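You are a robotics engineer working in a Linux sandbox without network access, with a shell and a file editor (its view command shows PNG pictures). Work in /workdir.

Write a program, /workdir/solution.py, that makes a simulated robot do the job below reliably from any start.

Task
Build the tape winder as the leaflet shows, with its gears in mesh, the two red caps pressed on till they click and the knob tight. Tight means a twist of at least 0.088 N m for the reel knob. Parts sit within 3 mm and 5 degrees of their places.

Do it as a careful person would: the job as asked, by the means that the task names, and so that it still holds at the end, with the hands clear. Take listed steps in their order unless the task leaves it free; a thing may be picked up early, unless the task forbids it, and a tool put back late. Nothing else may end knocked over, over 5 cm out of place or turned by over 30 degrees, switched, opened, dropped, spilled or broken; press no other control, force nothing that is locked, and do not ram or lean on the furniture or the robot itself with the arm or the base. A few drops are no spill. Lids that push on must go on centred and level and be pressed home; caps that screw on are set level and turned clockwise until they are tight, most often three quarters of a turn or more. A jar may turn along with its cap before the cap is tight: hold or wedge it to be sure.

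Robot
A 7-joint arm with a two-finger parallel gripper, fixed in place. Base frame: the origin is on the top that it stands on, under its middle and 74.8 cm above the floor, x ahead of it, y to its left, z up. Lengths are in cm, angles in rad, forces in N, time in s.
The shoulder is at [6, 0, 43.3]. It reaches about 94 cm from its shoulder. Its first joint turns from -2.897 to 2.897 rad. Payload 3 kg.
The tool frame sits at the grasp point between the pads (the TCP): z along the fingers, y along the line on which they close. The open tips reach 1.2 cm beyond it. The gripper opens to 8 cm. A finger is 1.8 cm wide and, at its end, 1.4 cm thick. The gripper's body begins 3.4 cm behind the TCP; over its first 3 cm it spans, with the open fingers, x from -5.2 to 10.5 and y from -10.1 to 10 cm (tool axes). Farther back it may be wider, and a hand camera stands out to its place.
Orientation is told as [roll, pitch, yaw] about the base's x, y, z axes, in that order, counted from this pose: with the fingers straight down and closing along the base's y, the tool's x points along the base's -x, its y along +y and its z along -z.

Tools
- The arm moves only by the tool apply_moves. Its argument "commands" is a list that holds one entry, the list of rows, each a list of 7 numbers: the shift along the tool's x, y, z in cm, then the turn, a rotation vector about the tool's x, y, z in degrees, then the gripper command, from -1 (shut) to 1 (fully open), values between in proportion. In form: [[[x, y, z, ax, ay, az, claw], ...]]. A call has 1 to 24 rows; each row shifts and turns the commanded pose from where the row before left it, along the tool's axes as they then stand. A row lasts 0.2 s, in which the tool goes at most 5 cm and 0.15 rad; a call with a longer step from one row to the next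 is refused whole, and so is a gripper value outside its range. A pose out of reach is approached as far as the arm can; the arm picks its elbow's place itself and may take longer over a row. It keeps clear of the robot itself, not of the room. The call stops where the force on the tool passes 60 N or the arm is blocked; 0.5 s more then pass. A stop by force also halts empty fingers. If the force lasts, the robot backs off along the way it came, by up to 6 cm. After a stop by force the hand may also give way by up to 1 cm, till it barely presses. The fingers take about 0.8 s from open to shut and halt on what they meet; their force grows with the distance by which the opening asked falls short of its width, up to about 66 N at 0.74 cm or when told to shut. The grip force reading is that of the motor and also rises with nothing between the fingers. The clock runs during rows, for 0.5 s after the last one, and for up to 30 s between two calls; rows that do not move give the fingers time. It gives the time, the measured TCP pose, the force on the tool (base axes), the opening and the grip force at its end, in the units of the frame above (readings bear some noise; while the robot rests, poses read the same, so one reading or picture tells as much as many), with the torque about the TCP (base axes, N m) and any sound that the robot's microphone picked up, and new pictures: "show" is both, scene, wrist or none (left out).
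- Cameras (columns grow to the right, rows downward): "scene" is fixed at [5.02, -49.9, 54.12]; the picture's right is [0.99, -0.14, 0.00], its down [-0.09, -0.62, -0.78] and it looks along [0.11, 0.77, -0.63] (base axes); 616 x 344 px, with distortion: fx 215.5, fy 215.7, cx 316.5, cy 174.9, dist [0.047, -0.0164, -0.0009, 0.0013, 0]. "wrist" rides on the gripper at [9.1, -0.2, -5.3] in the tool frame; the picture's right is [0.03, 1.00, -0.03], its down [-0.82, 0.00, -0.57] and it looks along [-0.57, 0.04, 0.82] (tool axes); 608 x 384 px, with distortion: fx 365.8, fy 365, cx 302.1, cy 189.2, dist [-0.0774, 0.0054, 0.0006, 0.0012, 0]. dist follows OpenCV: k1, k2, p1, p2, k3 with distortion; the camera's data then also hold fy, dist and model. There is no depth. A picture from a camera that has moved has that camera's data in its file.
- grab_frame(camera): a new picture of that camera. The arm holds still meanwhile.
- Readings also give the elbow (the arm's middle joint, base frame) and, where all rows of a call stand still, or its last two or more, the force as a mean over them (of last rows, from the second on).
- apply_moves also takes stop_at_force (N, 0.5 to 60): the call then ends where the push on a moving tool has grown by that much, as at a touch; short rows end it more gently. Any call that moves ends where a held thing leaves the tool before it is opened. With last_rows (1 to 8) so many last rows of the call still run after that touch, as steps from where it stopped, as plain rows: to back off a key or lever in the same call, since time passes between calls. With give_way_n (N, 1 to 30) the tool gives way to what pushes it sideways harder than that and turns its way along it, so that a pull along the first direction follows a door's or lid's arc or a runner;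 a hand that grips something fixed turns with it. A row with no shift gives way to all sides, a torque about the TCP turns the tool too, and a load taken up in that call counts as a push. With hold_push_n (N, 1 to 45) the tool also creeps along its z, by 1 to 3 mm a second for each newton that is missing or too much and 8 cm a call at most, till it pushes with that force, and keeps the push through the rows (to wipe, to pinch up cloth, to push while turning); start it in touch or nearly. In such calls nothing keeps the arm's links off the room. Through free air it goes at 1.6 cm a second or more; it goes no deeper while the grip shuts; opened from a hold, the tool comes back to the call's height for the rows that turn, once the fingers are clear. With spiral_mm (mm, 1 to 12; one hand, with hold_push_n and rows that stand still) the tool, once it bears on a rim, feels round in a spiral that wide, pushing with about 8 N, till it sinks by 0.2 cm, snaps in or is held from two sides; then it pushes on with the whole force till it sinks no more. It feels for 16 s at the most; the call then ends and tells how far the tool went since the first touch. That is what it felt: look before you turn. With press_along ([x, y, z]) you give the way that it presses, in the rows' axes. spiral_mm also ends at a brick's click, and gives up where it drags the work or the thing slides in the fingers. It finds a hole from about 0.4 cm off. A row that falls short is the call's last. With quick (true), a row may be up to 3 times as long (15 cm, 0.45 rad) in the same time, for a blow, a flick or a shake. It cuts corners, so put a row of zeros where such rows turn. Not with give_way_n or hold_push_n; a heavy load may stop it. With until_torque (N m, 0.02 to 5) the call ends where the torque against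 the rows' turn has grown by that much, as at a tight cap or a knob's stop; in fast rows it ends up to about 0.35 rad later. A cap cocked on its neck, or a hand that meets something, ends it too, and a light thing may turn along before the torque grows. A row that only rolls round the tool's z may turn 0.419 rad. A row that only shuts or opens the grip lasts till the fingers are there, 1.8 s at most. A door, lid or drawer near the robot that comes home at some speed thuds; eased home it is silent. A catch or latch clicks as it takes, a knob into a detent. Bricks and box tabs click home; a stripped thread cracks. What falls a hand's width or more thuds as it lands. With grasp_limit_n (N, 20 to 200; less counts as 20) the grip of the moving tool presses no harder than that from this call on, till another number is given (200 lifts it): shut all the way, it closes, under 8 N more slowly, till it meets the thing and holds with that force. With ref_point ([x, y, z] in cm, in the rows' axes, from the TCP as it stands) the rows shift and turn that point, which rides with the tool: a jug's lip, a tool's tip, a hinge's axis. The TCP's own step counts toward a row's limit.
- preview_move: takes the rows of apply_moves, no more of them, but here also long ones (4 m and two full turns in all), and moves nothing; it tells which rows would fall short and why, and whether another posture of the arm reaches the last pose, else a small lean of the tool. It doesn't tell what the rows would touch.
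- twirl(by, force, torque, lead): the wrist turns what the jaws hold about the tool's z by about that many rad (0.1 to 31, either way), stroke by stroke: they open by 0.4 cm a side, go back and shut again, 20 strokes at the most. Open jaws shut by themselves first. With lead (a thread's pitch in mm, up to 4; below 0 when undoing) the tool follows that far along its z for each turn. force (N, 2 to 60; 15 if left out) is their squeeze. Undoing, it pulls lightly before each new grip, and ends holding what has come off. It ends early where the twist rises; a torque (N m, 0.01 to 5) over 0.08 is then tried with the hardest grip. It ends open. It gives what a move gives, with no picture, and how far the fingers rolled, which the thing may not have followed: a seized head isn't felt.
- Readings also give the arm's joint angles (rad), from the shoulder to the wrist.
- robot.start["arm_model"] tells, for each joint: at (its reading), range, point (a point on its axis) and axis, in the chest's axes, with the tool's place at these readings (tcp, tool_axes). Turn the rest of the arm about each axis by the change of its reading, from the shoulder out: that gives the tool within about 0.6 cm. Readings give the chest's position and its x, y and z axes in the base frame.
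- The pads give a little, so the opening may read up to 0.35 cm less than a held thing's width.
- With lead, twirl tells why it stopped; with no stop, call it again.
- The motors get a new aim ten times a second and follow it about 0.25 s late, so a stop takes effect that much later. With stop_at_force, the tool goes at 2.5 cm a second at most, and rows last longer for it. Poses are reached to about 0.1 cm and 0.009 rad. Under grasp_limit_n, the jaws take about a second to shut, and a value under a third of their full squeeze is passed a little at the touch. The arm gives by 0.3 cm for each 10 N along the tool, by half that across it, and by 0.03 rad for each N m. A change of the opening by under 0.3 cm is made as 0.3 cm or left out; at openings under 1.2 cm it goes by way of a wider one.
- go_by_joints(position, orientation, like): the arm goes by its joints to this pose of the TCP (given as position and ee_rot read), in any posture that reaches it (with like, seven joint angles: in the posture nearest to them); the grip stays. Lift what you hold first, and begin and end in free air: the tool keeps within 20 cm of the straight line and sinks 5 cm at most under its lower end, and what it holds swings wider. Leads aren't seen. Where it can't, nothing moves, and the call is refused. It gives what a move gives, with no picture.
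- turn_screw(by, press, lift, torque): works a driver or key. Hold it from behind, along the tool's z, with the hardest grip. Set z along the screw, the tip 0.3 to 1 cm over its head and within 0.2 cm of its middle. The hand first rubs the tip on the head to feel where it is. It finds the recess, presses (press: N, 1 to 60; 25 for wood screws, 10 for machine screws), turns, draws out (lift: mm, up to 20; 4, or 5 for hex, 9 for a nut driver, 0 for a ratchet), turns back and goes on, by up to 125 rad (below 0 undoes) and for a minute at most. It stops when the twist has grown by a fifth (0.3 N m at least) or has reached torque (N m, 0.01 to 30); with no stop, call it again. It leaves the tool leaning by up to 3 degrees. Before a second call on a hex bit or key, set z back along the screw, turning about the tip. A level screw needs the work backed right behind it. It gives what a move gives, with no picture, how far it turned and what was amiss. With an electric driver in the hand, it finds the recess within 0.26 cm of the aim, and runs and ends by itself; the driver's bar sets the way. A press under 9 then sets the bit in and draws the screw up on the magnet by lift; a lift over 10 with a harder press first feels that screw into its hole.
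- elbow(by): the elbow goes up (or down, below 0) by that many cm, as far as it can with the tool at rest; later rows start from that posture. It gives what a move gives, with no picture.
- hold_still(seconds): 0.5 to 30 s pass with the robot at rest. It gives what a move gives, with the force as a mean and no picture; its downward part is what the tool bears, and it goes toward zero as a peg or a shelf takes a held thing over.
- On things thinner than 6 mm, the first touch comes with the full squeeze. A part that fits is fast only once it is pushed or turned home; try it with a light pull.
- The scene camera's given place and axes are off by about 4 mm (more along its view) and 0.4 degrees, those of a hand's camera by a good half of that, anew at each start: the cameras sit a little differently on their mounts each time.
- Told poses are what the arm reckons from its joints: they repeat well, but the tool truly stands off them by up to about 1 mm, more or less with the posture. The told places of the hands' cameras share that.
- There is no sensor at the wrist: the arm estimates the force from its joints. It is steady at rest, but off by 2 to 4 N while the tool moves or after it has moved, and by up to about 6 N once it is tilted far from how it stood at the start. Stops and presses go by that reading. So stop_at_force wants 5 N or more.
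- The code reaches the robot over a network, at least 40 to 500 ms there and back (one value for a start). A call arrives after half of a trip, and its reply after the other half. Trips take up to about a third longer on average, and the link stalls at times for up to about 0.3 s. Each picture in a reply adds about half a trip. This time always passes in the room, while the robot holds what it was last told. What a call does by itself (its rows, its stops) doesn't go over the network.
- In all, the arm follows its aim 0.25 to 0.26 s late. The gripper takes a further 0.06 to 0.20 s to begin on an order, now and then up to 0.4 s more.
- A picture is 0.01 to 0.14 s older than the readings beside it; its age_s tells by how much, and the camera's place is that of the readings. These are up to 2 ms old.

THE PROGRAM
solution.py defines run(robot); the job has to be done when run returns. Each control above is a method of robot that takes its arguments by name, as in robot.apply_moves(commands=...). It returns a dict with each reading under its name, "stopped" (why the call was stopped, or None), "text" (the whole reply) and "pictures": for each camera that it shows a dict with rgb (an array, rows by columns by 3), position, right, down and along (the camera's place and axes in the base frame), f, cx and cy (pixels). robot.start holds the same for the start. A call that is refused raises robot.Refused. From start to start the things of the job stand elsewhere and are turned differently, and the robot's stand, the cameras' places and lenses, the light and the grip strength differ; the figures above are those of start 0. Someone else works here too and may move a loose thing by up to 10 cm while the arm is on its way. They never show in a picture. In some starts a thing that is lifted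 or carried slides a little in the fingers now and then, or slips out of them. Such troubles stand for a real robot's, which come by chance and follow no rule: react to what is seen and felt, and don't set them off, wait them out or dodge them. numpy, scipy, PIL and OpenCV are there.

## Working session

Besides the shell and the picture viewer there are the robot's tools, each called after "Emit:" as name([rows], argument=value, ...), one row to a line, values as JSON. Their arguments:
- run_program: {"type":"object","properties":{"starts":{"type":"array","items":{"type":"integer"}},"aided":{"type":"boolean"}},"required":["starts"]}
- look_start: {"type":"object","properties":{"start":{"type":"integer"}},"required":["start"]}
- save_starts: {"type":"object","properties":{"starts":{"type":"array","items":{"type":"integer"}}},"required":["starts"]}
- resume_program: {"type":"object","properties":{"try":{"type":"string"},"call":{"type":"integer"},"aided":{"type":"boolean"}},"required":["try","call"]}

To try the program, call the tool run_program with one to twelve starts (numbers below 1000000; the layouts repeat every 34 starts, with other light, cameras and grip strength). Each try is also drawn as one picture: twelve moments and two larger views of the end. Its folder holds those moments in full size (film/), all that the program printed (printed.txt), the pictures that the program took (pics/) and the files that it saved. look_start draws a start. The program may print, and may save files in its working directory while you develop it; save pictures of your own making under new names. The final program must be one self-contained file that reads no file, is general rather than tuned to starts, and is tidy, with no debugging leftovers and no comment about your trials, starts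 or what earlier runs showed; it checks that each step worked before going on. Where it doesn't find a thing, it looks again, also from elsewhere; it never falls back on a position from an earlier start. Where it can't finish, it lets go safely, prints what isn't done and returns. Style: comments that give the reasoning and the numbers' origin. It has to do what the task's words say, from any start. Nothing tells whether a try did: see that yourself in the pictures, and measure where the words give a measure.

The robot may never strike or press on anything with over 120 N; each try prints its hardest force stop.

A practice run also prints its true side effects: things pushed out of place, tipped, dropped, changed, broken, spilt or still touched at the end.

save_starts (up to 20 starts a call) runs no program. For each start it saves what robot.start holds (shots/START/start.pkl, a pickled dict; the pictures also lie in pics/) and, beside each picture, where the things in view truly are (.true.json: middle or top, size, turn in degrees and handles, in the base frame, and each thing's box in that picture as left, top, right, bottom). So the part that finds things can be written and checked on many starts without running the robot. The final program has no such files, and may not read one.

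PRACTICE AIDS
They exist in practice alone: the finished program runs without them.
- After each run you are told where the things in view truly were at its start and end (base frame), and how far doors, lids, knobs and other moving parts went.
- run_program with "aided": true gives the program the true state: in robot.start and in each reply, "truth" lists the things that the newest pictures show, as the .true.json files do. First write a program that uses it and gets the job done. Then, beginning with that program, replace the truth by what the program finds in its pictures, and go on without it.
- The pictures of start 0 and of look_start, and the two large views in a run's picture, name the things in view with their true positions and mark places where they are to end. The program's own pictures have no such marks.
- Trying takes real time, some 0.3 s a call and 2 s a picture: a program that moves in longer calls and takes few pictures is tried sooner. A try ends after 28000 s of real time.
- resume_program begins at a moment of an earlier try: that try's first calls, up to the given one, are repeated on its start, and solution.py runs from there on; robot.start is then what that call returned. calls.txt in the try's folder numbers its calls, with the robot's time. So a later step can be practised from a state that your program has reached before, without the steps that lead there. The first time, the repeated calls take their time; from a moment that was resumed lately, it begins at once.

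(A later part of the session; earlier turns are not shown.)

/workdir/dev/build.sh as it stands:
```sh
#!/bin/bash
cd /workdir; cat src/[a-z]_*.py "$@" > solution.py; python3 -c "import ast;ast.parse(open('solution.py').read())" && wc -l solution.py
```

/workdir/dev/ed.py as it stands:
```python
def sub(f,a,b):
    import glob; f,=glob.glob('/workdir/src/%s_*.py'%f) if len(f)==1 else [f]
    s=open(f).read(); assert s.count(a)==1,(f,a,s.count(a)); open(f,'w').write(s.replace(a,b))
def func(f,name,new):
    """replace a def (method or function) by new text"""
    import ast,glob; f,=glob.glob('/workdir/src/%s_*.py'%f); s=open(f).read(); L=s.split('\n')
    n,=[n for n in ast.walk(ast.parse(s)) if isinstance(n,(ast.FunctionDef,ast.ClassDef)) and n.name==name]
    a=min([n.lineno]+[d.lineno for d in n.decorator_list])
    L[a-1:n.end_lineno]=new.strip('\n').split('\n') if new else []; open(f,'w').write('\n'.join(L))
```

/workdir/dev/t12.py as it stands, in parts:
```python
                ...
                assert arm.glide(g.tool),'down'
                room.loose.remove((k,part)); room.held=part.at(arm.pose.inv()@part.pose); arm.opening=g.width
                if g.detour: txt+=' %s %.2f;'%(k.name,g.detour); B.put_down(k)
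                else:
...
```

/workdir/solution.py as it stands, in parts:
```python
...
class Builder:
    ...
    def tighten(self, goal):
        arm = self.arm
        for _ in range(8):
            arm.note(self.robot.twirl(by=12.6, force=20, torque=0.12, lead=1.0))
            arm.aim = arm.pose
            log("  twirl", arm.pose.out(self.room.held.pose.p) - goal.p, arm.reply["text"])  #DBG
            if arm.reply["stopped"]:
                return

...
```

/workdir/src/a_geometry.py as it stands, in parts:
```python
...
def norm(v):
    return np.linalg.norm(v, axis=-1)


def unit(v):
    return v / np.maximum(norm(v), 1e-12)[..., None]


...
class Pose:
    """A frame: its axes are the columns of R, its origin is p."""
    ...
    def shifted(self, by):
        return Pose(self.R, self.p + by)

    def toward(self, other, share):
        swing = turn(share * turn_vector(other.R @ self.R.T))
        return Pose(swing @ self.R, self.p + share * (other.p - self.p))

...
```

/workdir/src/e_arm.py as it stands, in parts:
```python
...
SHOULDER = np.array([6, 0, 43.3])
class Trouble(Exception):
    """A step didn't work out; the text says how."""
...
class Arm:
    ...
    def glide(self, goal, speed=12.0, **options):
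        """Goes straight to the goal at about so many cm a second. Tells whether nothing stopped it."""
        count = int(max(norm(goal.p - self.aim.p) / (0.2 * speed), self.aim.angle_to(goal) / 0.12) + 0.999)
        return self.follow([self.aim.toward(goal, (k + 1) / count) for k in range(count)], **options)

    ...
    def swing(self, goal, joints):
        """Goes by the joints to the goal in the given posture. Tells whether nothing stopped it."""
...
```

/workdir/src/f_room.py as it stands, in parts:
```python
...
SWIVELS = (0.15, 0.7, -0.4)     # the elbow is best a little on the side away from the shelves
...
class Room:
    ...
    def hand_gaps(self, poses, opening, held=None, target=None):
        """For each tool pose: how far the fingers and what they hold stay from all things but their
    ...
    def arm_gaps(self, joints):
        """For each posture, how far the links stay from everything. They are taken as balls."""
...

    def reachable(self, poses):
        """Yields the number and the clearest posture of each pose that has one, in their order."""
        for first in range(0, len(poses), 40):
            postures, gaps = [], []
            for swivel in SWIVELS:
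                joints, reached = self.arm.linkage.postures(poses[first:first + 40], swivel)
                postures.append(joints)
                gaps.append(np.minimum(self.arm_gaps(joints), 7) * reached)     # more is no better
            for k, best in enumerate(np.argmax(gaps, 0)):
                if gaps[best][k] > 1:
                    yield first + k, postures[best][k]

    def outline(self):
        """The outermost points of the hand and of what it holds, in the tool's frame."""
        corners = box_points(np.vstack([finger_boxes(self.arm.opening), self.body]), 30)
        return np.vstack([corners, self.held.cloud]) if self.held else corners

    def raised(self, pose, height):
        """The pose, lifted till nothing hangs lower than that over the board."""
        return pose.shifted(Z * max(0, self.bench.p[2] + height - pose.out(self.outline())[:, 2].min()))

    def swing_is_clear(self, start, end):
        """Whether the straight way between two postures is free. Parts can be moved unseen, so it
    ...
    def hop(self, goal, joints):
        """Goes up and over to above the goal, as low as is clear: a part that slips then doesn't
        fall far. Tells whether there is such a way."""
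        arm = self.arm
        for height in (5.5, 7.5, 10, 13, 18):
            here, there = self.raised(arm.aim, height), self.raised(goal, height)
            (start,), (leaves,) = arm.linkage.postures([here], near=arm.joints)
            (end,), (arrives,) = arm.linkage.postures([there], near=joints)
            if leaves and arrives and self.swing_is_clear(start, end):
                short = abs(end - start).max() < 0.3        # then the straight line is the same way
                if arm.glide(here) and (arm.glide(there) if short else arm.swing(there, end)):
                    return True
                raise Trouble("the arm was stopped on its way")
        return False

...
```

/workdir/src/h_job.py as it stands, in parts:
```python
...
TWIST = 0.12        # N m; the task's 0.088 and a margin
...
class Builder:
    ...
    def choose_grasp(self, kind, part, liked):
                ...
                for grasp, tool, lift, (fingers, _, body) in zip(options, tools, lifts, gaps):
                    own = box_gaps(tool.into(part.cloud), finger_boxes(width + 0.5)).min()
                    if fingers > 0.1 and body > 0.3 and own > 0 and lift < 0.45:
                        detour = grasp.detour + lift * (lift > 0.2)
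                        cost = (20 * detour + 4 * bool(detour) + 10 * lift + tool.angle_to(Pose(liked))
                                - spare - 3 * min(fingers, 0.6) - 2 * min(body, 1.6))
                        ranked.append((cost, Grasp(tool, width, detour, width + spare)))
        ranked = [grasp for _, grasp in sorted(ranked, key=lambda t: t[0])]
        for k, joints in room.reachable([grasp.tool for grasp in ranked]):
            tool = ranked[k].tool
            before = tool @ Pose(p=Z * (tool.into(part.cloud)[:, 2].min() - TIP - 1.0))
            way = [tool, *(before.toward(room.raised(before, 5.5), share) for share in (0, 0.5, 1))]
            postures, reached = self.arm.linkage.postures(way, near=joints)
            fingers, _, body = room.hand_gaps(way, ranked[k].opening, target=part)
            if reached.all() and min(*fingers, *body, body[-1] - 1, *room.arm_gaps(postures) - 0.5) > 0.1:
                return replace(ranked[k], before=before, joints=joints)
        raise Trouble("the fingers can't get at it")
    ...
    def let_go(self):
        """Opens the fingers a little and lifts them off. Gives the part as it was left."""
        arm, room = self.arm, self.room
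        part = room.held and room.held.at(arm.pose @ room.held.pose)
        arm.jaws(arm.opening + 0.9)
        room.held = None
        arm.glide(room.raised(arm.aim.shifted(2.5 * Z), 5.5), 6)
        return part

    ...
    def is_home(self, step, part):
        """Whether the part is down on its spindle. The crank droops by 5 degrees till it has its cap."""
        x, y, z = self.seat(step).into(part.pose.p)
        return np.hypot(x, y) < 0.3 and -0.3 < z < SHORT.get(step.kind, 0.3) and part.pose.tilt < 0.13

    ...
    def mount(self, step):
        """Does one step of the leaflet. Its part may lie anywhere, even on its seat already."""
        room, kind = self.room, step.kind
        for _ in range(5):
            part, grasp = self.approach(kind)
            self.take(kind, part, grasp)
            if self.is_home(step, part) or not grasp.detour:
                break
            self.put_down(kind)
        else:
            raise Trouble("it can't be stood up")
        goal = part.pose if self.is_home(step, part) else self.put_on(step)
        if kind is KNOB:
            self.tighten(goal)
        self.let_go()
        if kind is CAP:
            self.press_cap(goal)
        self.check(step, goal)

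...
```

```bash
cd /workdir/dev; python3 - <<'E'
from ed import *
func('f','reachable','''
    def reachable(self, poses):
        """Yields the number and the clearest posture of each pose that has one, in their order. For
        a pose near by the arm keeps its posture, and with it its small errors."""
        arm = self.arm
        for first in range(0, len(poses), 40):
            kept, reached = arm.linkage.postures(poses[first:first + 40], near=arm.joints)
            postures, merits = [kept], [8 * (reached & (abs(kept - arm.joints).max(1) < 0.6) & (self.arm_gaps(kept) > 2))]
            for swivel in SWIVELS:
                joints, reached = arm.linkage.postures(poses[first:first + 40], swivel)
                postures.append(joints)
                merits.append(np.minimum(self.arm_gaps(joints), 7) * reached)     # more is no better
            for k, best in enumerate(np.argmax(merits, 0)):
                if merits[best][k] > 1:
                    yield first + k, postures[best][k]
''')
func('f','hop','''
    def way_up(self, height):
        """A pose at that height to which the hand can rise, and its posture, or nothing. Close to
        the stand or at full stretch it also has to move toward the middle of its reach."""
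        arm = self.arm
        outward = (arm.aim.p - SHOULDER) * [1, 1, 0]
        for drift in (0, 3, 6, 9):
            top = self.raised(arm.aim, height).shifted(drift * unit(outward) * np.sign(50 - norm(outward)))
            way = [arm.aim.toward(top, share) for share in np.linspace(0, 1, 5)]
            postures, reached = arm.linkage.postures(way, near=arm.joints)
            gaps = np.minimum(self.hand_gaps(way, arm.opening)[2], self.arm_gaps(postures))
            if reached[1:].all() and gaps.min() > min(0.3, gaps[0] - 0.1):
                return top, postures[-1]
        return None, None

    def hop(self, goal, joints):
        """Goes up and over to above the goal, as low as is clear: a part that slips then doesn't
        fall far. Tells whether there is such a way."""
        arm = self.arm
        for height in (5.5, 7.5, 10, 13, 18):
            (here, start), there = self.way_up(height), self.raised(goal, height)
            (end,), (arrives,) = arm.linkage.postures([there], near=joints)
            if here and arrives and self.swing_is_clear(start, end):
                short = abs(end - start).max() < 0.3        # then the straight line is the same way
                if arm.glide(here) and (arm.glide(there) if short else arm.swing(there, end)):
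                    return True
                raise Trouble("it slipped out of the fingers" if self.held and not arm.grips
                              else "the arm was stopped on its way")
        return False
''')
sub('f','''Tells whether there
        is a way. For a goal near by the arm keeps its posture, and with it its small errors."""
        arm = self.arm
        kept, (reached,) = arm.linkage.postures([goal], near=arm.joints)
        if reached and abs(kept - arm.joints).max() < 0.4 and self.arm_gaps(kept)[0] > 1:
            joints = kept[0]
''','''Tells whether there
        is a way."""
        arm = self.arm
''')
sub('h','''        arm.glide(room.raised(arm.aim.shifted(2.5 * Z), 5.5), 6)
''','''        arm.glide(arm.aim @ Pose(p=-2.5 * Z), 6)
''')
sub('h','''            if self.is_home(step, part) or not grasp.detour:
                break
''','''            if self.is_home(step, part):
                break
            self.arm.glide(grasp.before, 6)
            if not grasp.detour:
                break
''')
sub('/workdir/dev/t12.py',"arm.opening=g.width\n","arm.opening=g.width; arm.glide(g.before)\n")
E
export OMP_NUM_THREADS=1; (python3 t12.py 2,12,18,4,20 > o0.txt 2>&1 & python3 t12.py 22,29,19,15,23 > o1.txt 2>&1; wait); cat o0.txt o1.txt
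```

```text
2 27s  crank 0.60;
12 32s  guide roller 0.20; crank 0.75; tape coil 0.20;
18 36s  large gear 0.20; crank 0.75; red cap 0.20;
4 28s  tape coil 0.60;
20 32s  crank 0.20; red cap 0.20; tape coil 0.80;
22 28s  upper flange 0.60;
29 27s  crank 1.20;
19 30s  crank 1.00; (no red cap) tape coil 0.20; upper flange 0.20;
15 27s  crank 0.60;
23 31s  tape coil 0.60; upper flange 0.60;
```

```bash
cd /workdir/dev; python3 - <<'E'
from ed import *
sub('h','torque=0.12, lead','torque=TWIST, lead')
E
./build.sh dev/debug.py; python3 -m pyflakes ../solution.py 2>&1 | head
```

```text
1691 solution.py
python3.13: No module named pyflakes
```

Emit:
run_program(starts=[1,6,7,18,22,13], aided=true)

```text
start 1: the program ran to its end; ended at 969 s after 431 calls; force stops 0; side effects: none; picture: runs/017_start1/film.png
truly, at the start (base frame, cm): large gear middle [24.6, 20.3, 2.2], turned 78.0 degrees; idler gear middle [40.0, -0.7, 1.0], turned -92.0 degrees; reel gear middle [76.2, 29.2, 2.5], turned 72.0 degrees; crank middle [34.5, 11.1, 2.3], turned 156.0 degrees; lower flange middle [83.2, 34.0, 1.3], turned 43.0 degrees; label tape coil middle [72.5, 10.0, 1.1], turned 134.0 degrees; upper flange middle [79.8, 11.5, 1.1], turned 22.0 degrees; guide roller middle [71.2, 17.5, 1.6], turned -33.0 degrees; spindle cap middle [38.3, 6.8, 1.1], turned 116.0 degrees; spindle cap middle [46.5, 11.9, 1.1], turned -58.0 degrees; reel knob middle [54.7, 8.0, 1.2], turned 129.0 degrees; leaflet middle [44.3, 45.3, 13.7], turned 6.0 degrees
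truly, at the end (base frame, cm): large gear middle [46.7, 19.8, 3.8], turned -82.0 degrees; idler gear middle [50.8, 20.5, 2.6], turned 84.0 degrees; reel gear middle [53.8, 21.0, 4.1], turned 8.0 degrees; crank middle [45.5, 19.7, 6.3], turned 8.0 degrees; lower flange middle [53.9, 20.9, 5.4], turned 8.0 degrees; label tape coil middle [55.1, 6.9, 1.9], turned 104.0 degrees; upper flange middle [79.9, 11.5, 1.1], turned 22.0 degrees; guide roller middle [60.7, 20.4, 5.4], turned -54.0 degrees; spindle cap middle [46.7, 19.9, 6.2], turned 95.0 degrees; spindle cap middle [50.7, 20.5, 3.8], turned -125.0 degrees; reel knob middle [54.9, 7.3, 1.2], turned 131.0 degrees; winder base middle [52.9, 20.8, 4.4], turned 9.0 degrees; work board middle [53.6, 16.0, 0.0], turned 9.0 degrees; leaflet middle [44.3, 45.3, 13.7], turned 6.0 degrees; orange t-shirt middle [104.1, 30.0, 1.8], its own corners (two of the hem, then the upper outer ends) [[107.1, 25.4, -0.1], [103.4, 30.3, -0.2], [109.7, 34.2, -0.3], [93.4, 23.9, -0.3]], the middle of its top edge [99.9, 34.0, -0.2], 22% lying open
tape coil: it slipped out of the fingers
tape coil: the fingers can't get at it
tape coil: the fingers can't get at it
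tape coil: the fingers can't get at it
tape coil: the fingers can't get at it
tape coil: the fingers can't get at it
tape coil: the fingers can't get at it
Not mounted: tape coil, upper flange, reel knob

start 6: the program ran to its end; ended at 947 s after 535 calls; force stops 0; side effects: none; picture: runs/017_start6/film.png
truly, at the start (base frame, cm): large gear middle [37.2, 17.5, 2.4], turned -179.0 degrees; idler gear middle [38.1, 1.4, 1.1], turned 78.0 degrees; reel gear middle [68.8, 11.9, 2.7], turned 21.0 degrees; crank middle [30.6, 7.9, 2.5], turned 179.0 degrees; lower flange middle [84.0, 26.0, 1.3], turned 93.0 degrees; label tape coil middle [51.7, -3.2, 1.3], turned 7.0 degrees; upper flange middle [76.3, -0.2, 1.2], turned 54.0 degrees; guide roller middle [67.7, -4.7, 0.9], turned -149.0 degrees; spindle cap middle [25.8, 18.1, 1.2], turned 130.0 degrees; spindle cap middle [50.9, 2.4, 1.2], turned -100.0 degrees; reel knob middle [48.9, 6.1, 1.3], turned 49.0 degrees; leaflet middle [59.2, 43.5, 12.5], turned -10.0 degrees; winder base middle [53.8, 15.1, 4.7], turned 1.0 degrees; work board middle [53.9, 10.4, 0.1], turned 1.0 degrees
truly, at the end (base frame, cm): large gear middle [48.8, 5.0, 4.1], turned 162.0 degrees; idler gear middle [52.9, 3.4, 2.8], turned -133.0 degrees; reel gear middle [55.9, 2.2, 4.4], turned -16.0 degrees; crank middle [47.5, 5.4, 6.8], turned -18.0 degrees; lower flange middle [55.9, 2.2, 5.8], turned 74.0 degrees; label tape coil middle [56.0, 2.2, 5.9], turned -30.0 degrees; upper flange middle [55.9, 2.2, 7.4], turned 16.0 degrees; guide roller middle [62.0, -2.0, 5.8], turned 100.0 degrees; spindle cap middle [48.8, 5.0, 6.7], turned 64.0 degrees; spindle cap middle [52.8, 3.4, 4.1], turned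 -45.0 degrees; reel knob middle [57.7, 1.3, 8.4], turned -36.0 degrees; work board middle [54.0, 10.3, 0.1], turned 1.0 degrees; winder base middle [55.0, 2.6, 4.7], turned -21.0 degrees; leaflet middle [59.2, 43.5, 12.5], turned -10.0 degrees; orange t-shirt middle [105.8, 17.7, 1.9], its own corners (two of the hem, then the upper outer ends) [[108.2, 12.8, 0.0], [105.2, 18.1, -0.2], [111.9, 21.1, -0.2], [94.4, 13.1, -0.2]], the middle of its top edge [102.2, 22.2, -0.1], 22% lying open
red cap: the fingers didn't get down round it
reel knob: it doesn't go down on its spindle
reel knob: the base isn't where it stood
reel knob: the fingers can't get at it
reel knob: the fingers can't get at it
reel knob: the fingers can't get at it
reel knob: the fingers can't get at it
reel knob: the fingers can't get at it
Not mounted: reel knob

start 7: the program ran to its end; ended at 824 s after 501 calls; force stops 0; side effects: none; picture: runs/017_start7/film.png
truly, at the start (base frame, cm): large gear middle [17.1, -29.7, 2.0], turned 53.0 degrees; idler gear middle [27.4, -8.4, 0.9], turned -16.0 degrees; reel gear middle [49.4, -40.7, 2.3], turned 33.0 degrees; crank middle [25.7, -19.2, 2.1], turned 30.0 degrees; lower flange middle [59.1, -55.7, 1.2], turned -148.0 degrees; label tape coil middle [45.8, -44.8, 1.0], turned -62.0 degrees; upper flange middle [41.1, -57.9, 1.0], turned 2.0 degrees; guide roller middle [22.5, -35.6, 1.4], turned 79.0 degrees; spindle cap middle [26.9, -47.3, 0.1], turned -98.0 degrees; spindle cap middle [31.0, -30.7, 1.0], turned 113.0 degrees; reel knob middle [33.6, -42.1, 1.1], turned 31.0 degrees; winder base middle [40.0, -30.3, 4.1], turned -52.0 degrees; work board middle [36.2, -33.2, 0.0], turned -52.0 degrees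; leaflet middle [61.7, -19.4, 12.7], turned -54.0 degrees
truly, at the end (base frame, cm): large gear middle [28.8, -36.1, 3.5], turned 31.0 degrees; idler gear middle [30.7, -39.4, 2.4], turned 165.0 degrees; crank middle [28.2, -35.1, 5.9], turned -59.0 degrees; lower flange middle [32.1, -41.9, 5.0], turned -150.0 degrees; label tape coil middle [32.1, -42.0, 5.1], turned -94.0 degrees; upper flange middle [32.2, -41.9, 6.4], turned -13.0 degrees; guide roller middle [34.0, -48.2, 5.1], turned 64.0 degrees; spindle cap middle [28.8, -36.0, 5.8], turned 173.0 degrees; spindle cap middle [30.7, -39.4, 3.5], turned 9.0 degrees; reel knob middle [32.2, -41.9, 8.4], turned -25.0 degrees; winder base middle [31.7, -41.2, 4.1], turned -60.0 degrees; work board middle [36.2, -33.3, 0.0], turned -52.0 degrees; leaflet middle [61.7, -19.4, 12.7], turned -54.0 degrees; orange t-shirt middle [73.0, -70.5, 1.7], its own corners (two of the hem, then the upper outer ends) [[70.5, -75.4, -0.2], [73.0, -69.7, -0.3], [79.4, -73.3, -0.4], [62.5, -64.1, -0.3]], the middle of its top edge [74.5, -64.9, -0.3], 22% lying open
reel knob: it doesn't go down on its spindle
reel knob: the fingers can't get at it
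reel knob: the fingers can't get at it
reel knob: the fingers can't get at it
reel knob: the fingers can't get at it
reel knob: the fingers can't get at it
reel knob: the fingers can't get at it
Not mounted: reel knob

start 18: the program ran to its end; ended at 756 s after 386 calls; force stops 0; side effects: none; picture: runs/017_start18/film.png
truly, at the start (base frame, cm): large gear middle [26.6, -6.0, 2.6], turned -32.0 degrees; idler gear middle [18.4, -26.6, 1.4], turned 83.0 degrees; reel gear middle [42.2, -38.6, 2.9], turned -106.0 degrees; crank middle [18.9, -8.6, 2.7], turned -179.0 degrees; lower flange middle [67.2, -35.3, 1.7], turned 79.0 degrees; label tape coil middle [57.3, -51.6, 1.5], turned -25.0 degrees; upper flange middle [49.3, -42.0, 1.5], turned 136.0 degrees; guide roller middle [48.7, -34.8, 2.0], turned -132.0 degrees; spindle cap middle [23.0, -15.1, 1.5], turned -176.0 degrees; spindle cap middle [33.7, -25.5, 1.5], turned -118.0 degrees; reel knob middle [25.1, -29.7, 1.6], turned 65.0 degrees; work board middle [38.5, -23.8, 0.4], turned -33.0 degrees; winder base middle [41.2, -19.8, 4.8], turned -33.0 degrees
truly, at the end (base frame, cm): large gear middle [35.9, -16.3, 4.2], turned -33.0 degrees; idler gear middle [39.4, -18.6, 3.0], turned -79.0 degrees; reel gear middle [42.0, -20.4, 4.5], turned -124.0 degrees; crank middle [18.9, -8.6, 2.7], turned -179.0 degrees; lower flange middle [67.2, -35.3, 1.7], turned 79.0 degrees; label tape coil middle [57.3, -51.6, 1.5], turned -25.0 degrees; upper flange middle [49.3, -42.0, 1.5], turned 136.0 degrees; guide roller middle [46.8, -25.5, 5.9], turned -136.0 degrees; spindle cap middle [23.0, -15.1, 1.5], turned -176.0 degrees; spindle cap middle [39.4, -18.6, 4.2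], turned 178.0 degrees; reel knob middle [25.1, -29.7, 1.6], turned 65.0 degrees; work board middle [38.5, -23.9, 0.4], turned -33.0 degrees; winder base middle [41.2, -19.8, 4.8], turned -33.0 degrees; leaflet middle [60.5, -5.9, 13.3], turned -31.0 degrees
crank: the arm was stopped on its way
crank: the arm was stopped on its way
crank: the arm was stopped on its way
crank: the arm was stopped on its way
crank: the arm was stopped on its way
crank: the arm was stopped on its way
crank: the arm was stopped on its way
Not mounted: crank, red cap, lower flange, tape coil, upper flange, reel knob

start 22: the program ran to its end; ended at 1275 s after 709 calls; force stops 2, the hardest at 73 N; side effects: none; picture: runs/017_start22/film.png
truly, at the start (base frame, cm): large gear middle [29.6, -29.0, 2.0], turned 121.0 degrees; idler gear middle [9.9, -41.4, 0.0], turned 38.0 degrees; reel gear middle [17.2, -35.4, 2.3], turned 43.0 degrees; crank middle [23.8, -23.0, 2.1], turned 8.0 degrees; lower flange middle [35.8, -71.0, 1.2], turned -50.0 degrees; label tape coil middle [17.0, -48.6, 1.1], turned 111.0 degrees; upper flange middle [54.5, -68.1, 1.0], turned 133.0 degrees; guide roller middle [47.1, -53.5, 1.5], turned 12.0 degrees; spindle cap middle [21.0, -32.6, 1.0], turned 26.0 degrees; spindle cap middle [30.1, -52.5, 1.0], turned -148.0 degrees; reel knob middle [21.0, -52.7, 1.1], turned -15.0 degrees; leaflet middle [54.5, -24.6, 12.4], turned -73.0 degrees; winder base middle [35.4, -44.3, 4.1], turned -59.0 degrees; work board middle [31.5, -46.6, 0.0], turned -59.0 degrees
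truly, at the end (base frame, cm): large gear middle [21.7, -42.8, 3.5], turned 109.0 degrees; idler gear middle [23.1, -46.3, 2.4], turned -51.0 degrees; crank middle [21.4, -41.7, 5.8], turned -72.0 degrees; lower flange middle [24.2, -49.0, 5.0], turned -69.0 degrees; upper flange middle [24.2, -48.9, 6.4], turned 127.0 degrees; guide roller middle [25.1, -55.3, 5.0], turned -79.0 degrees; spindle cap middle [21.7, -42.8, 5.7], turned 2.0 degrees; spindle cap middle [23.1, -46.3, 3.5], turned 144.0 degrees; reel knob middle [24.2, -49.0, 7.9], turned 81.0 degrees; winder base middle [23.8, -48.2, 4.1], turned -68.0 degrees; work board middle [33.5, -46.2, 0.0], turned -60.0 degrees; leaflet middle [54.5, -24.6, 12.4], turned -73.0 degrees
tape coil: the fingers didn't close on it
tape coil: it has shifted too far between the fingers
tape coil: it has shifted too far between the fingers
upper flange: there is no free way to it
upper flange: the hand can't get there
reel knob: it doesn't go down on its spindle
reel knob: it doesn't go down on its spindle
reel knob: the base isn't where it stood
The winder is built.

start 13: the program ran to its end; ended at 1075 s after 565 calls; force stops 2, the hardest at 98 N; side effects: none; picture: runs/017_start13/film.png
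truly, at the start (base frame, cm): large gear middle [30.7, 20.2, 1.9], turned 2.0 degrees; idler gear middle [39.2, 1.6, 0.6], turned 151.0 degrees; reel gear middle [48.3, 3.5, 2.2], turned 104.0 degrees; crank middle [27.3, 13.0, 2.0], turned 56.0 degrees; lower flange middle [74.5, 9.3, 1.0], turned -84.0 degrees; label tape coil middle [66.2, 22.2, 0.8], turned -16.0 degrees; upper flange middle [76.6, 30.4, 0.8], turned -89.0 degrees; guide roller middle [58.5, 8.6, 1.3], turned -95.0 degrees; spindle cap middle [33.3, 9.5, 0.7], turned 121.0 degrees; spindle cap middle [59.9, 12.8, 0.7], turned 13.0 degrees; reel knob middle [42.6, 12.4, 0.9], turned 134.0 degrees; winder base middle [49.7, 22.6, 4.2], turned 10.0 degrees; work board middle [50.5, 17.9, -0.3], turned 10.0 degrees; leaflet middle [42.8, 50.2, 13.4], turned 6.0 degrees
truly, at the end (base frame, cm): large gear middle [50.7, 18.7, 3.6], turned -65.0 degrees; idler gear middle [54.5, 20.4, 2.3], turned -21.0 degrees; reel gear middle [57.5, 21.8, 3.9], turned 115.0 degrees; crank middle [49.5, 18.2, 6.2], turned 25.0 degrees; lower flange middle [57.5, 21.8, 5.2], turned -64.0 degrees; label tape coil middle [57.4, 21.8, 5.3], turned -36.0 degrees; upper flange middle [57.5, 21.8, 6.8], turned -109.0 degrees; guide roller middle [64.6, 23.2, 5.3], turned -99.0 degrees; spindle cap middle [50.7, 18.7, 6.1], turned 116.0 degrees; spindle cap middle [54.5, 20.4, 3.6], turned -6.0 degrees; reel knob middle [57.5, 21.8, 8.9], turned 53.0 degrees; winder base middle [56.6, 21.4, 4.2], turned 25.0 degrees; work board middle [51.0, 18.1, -0.3], turned 10.0 degrees; orange t-shirt middle [100.6, 33.3, 1.5], its own corners (two of the hem, then the upper outer ends) [[103.8, 28.8, -0.4], [100.0, 33.6,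 -0.6], [106.1, 37.6, -0.6], [90.1, 26.9, -0.6]], the middle of its top edge [96.4, 37.2, -0.5], 22% lying open; leaflet middle [42.8, 50.2, 13.4], turned 6.0 degrees
reel knob: it doesn't go down on its spindle
reel knob: it doesn't go down on its spindle
reel knob: the fingers can't get at it
reel knob: it no longer lies where it was seen
reel knob: the fingers can't get at it
reel knob: it no longer lies where it was seen
reel knob: the fingers can't get at it
Not mounted: reel knob
```

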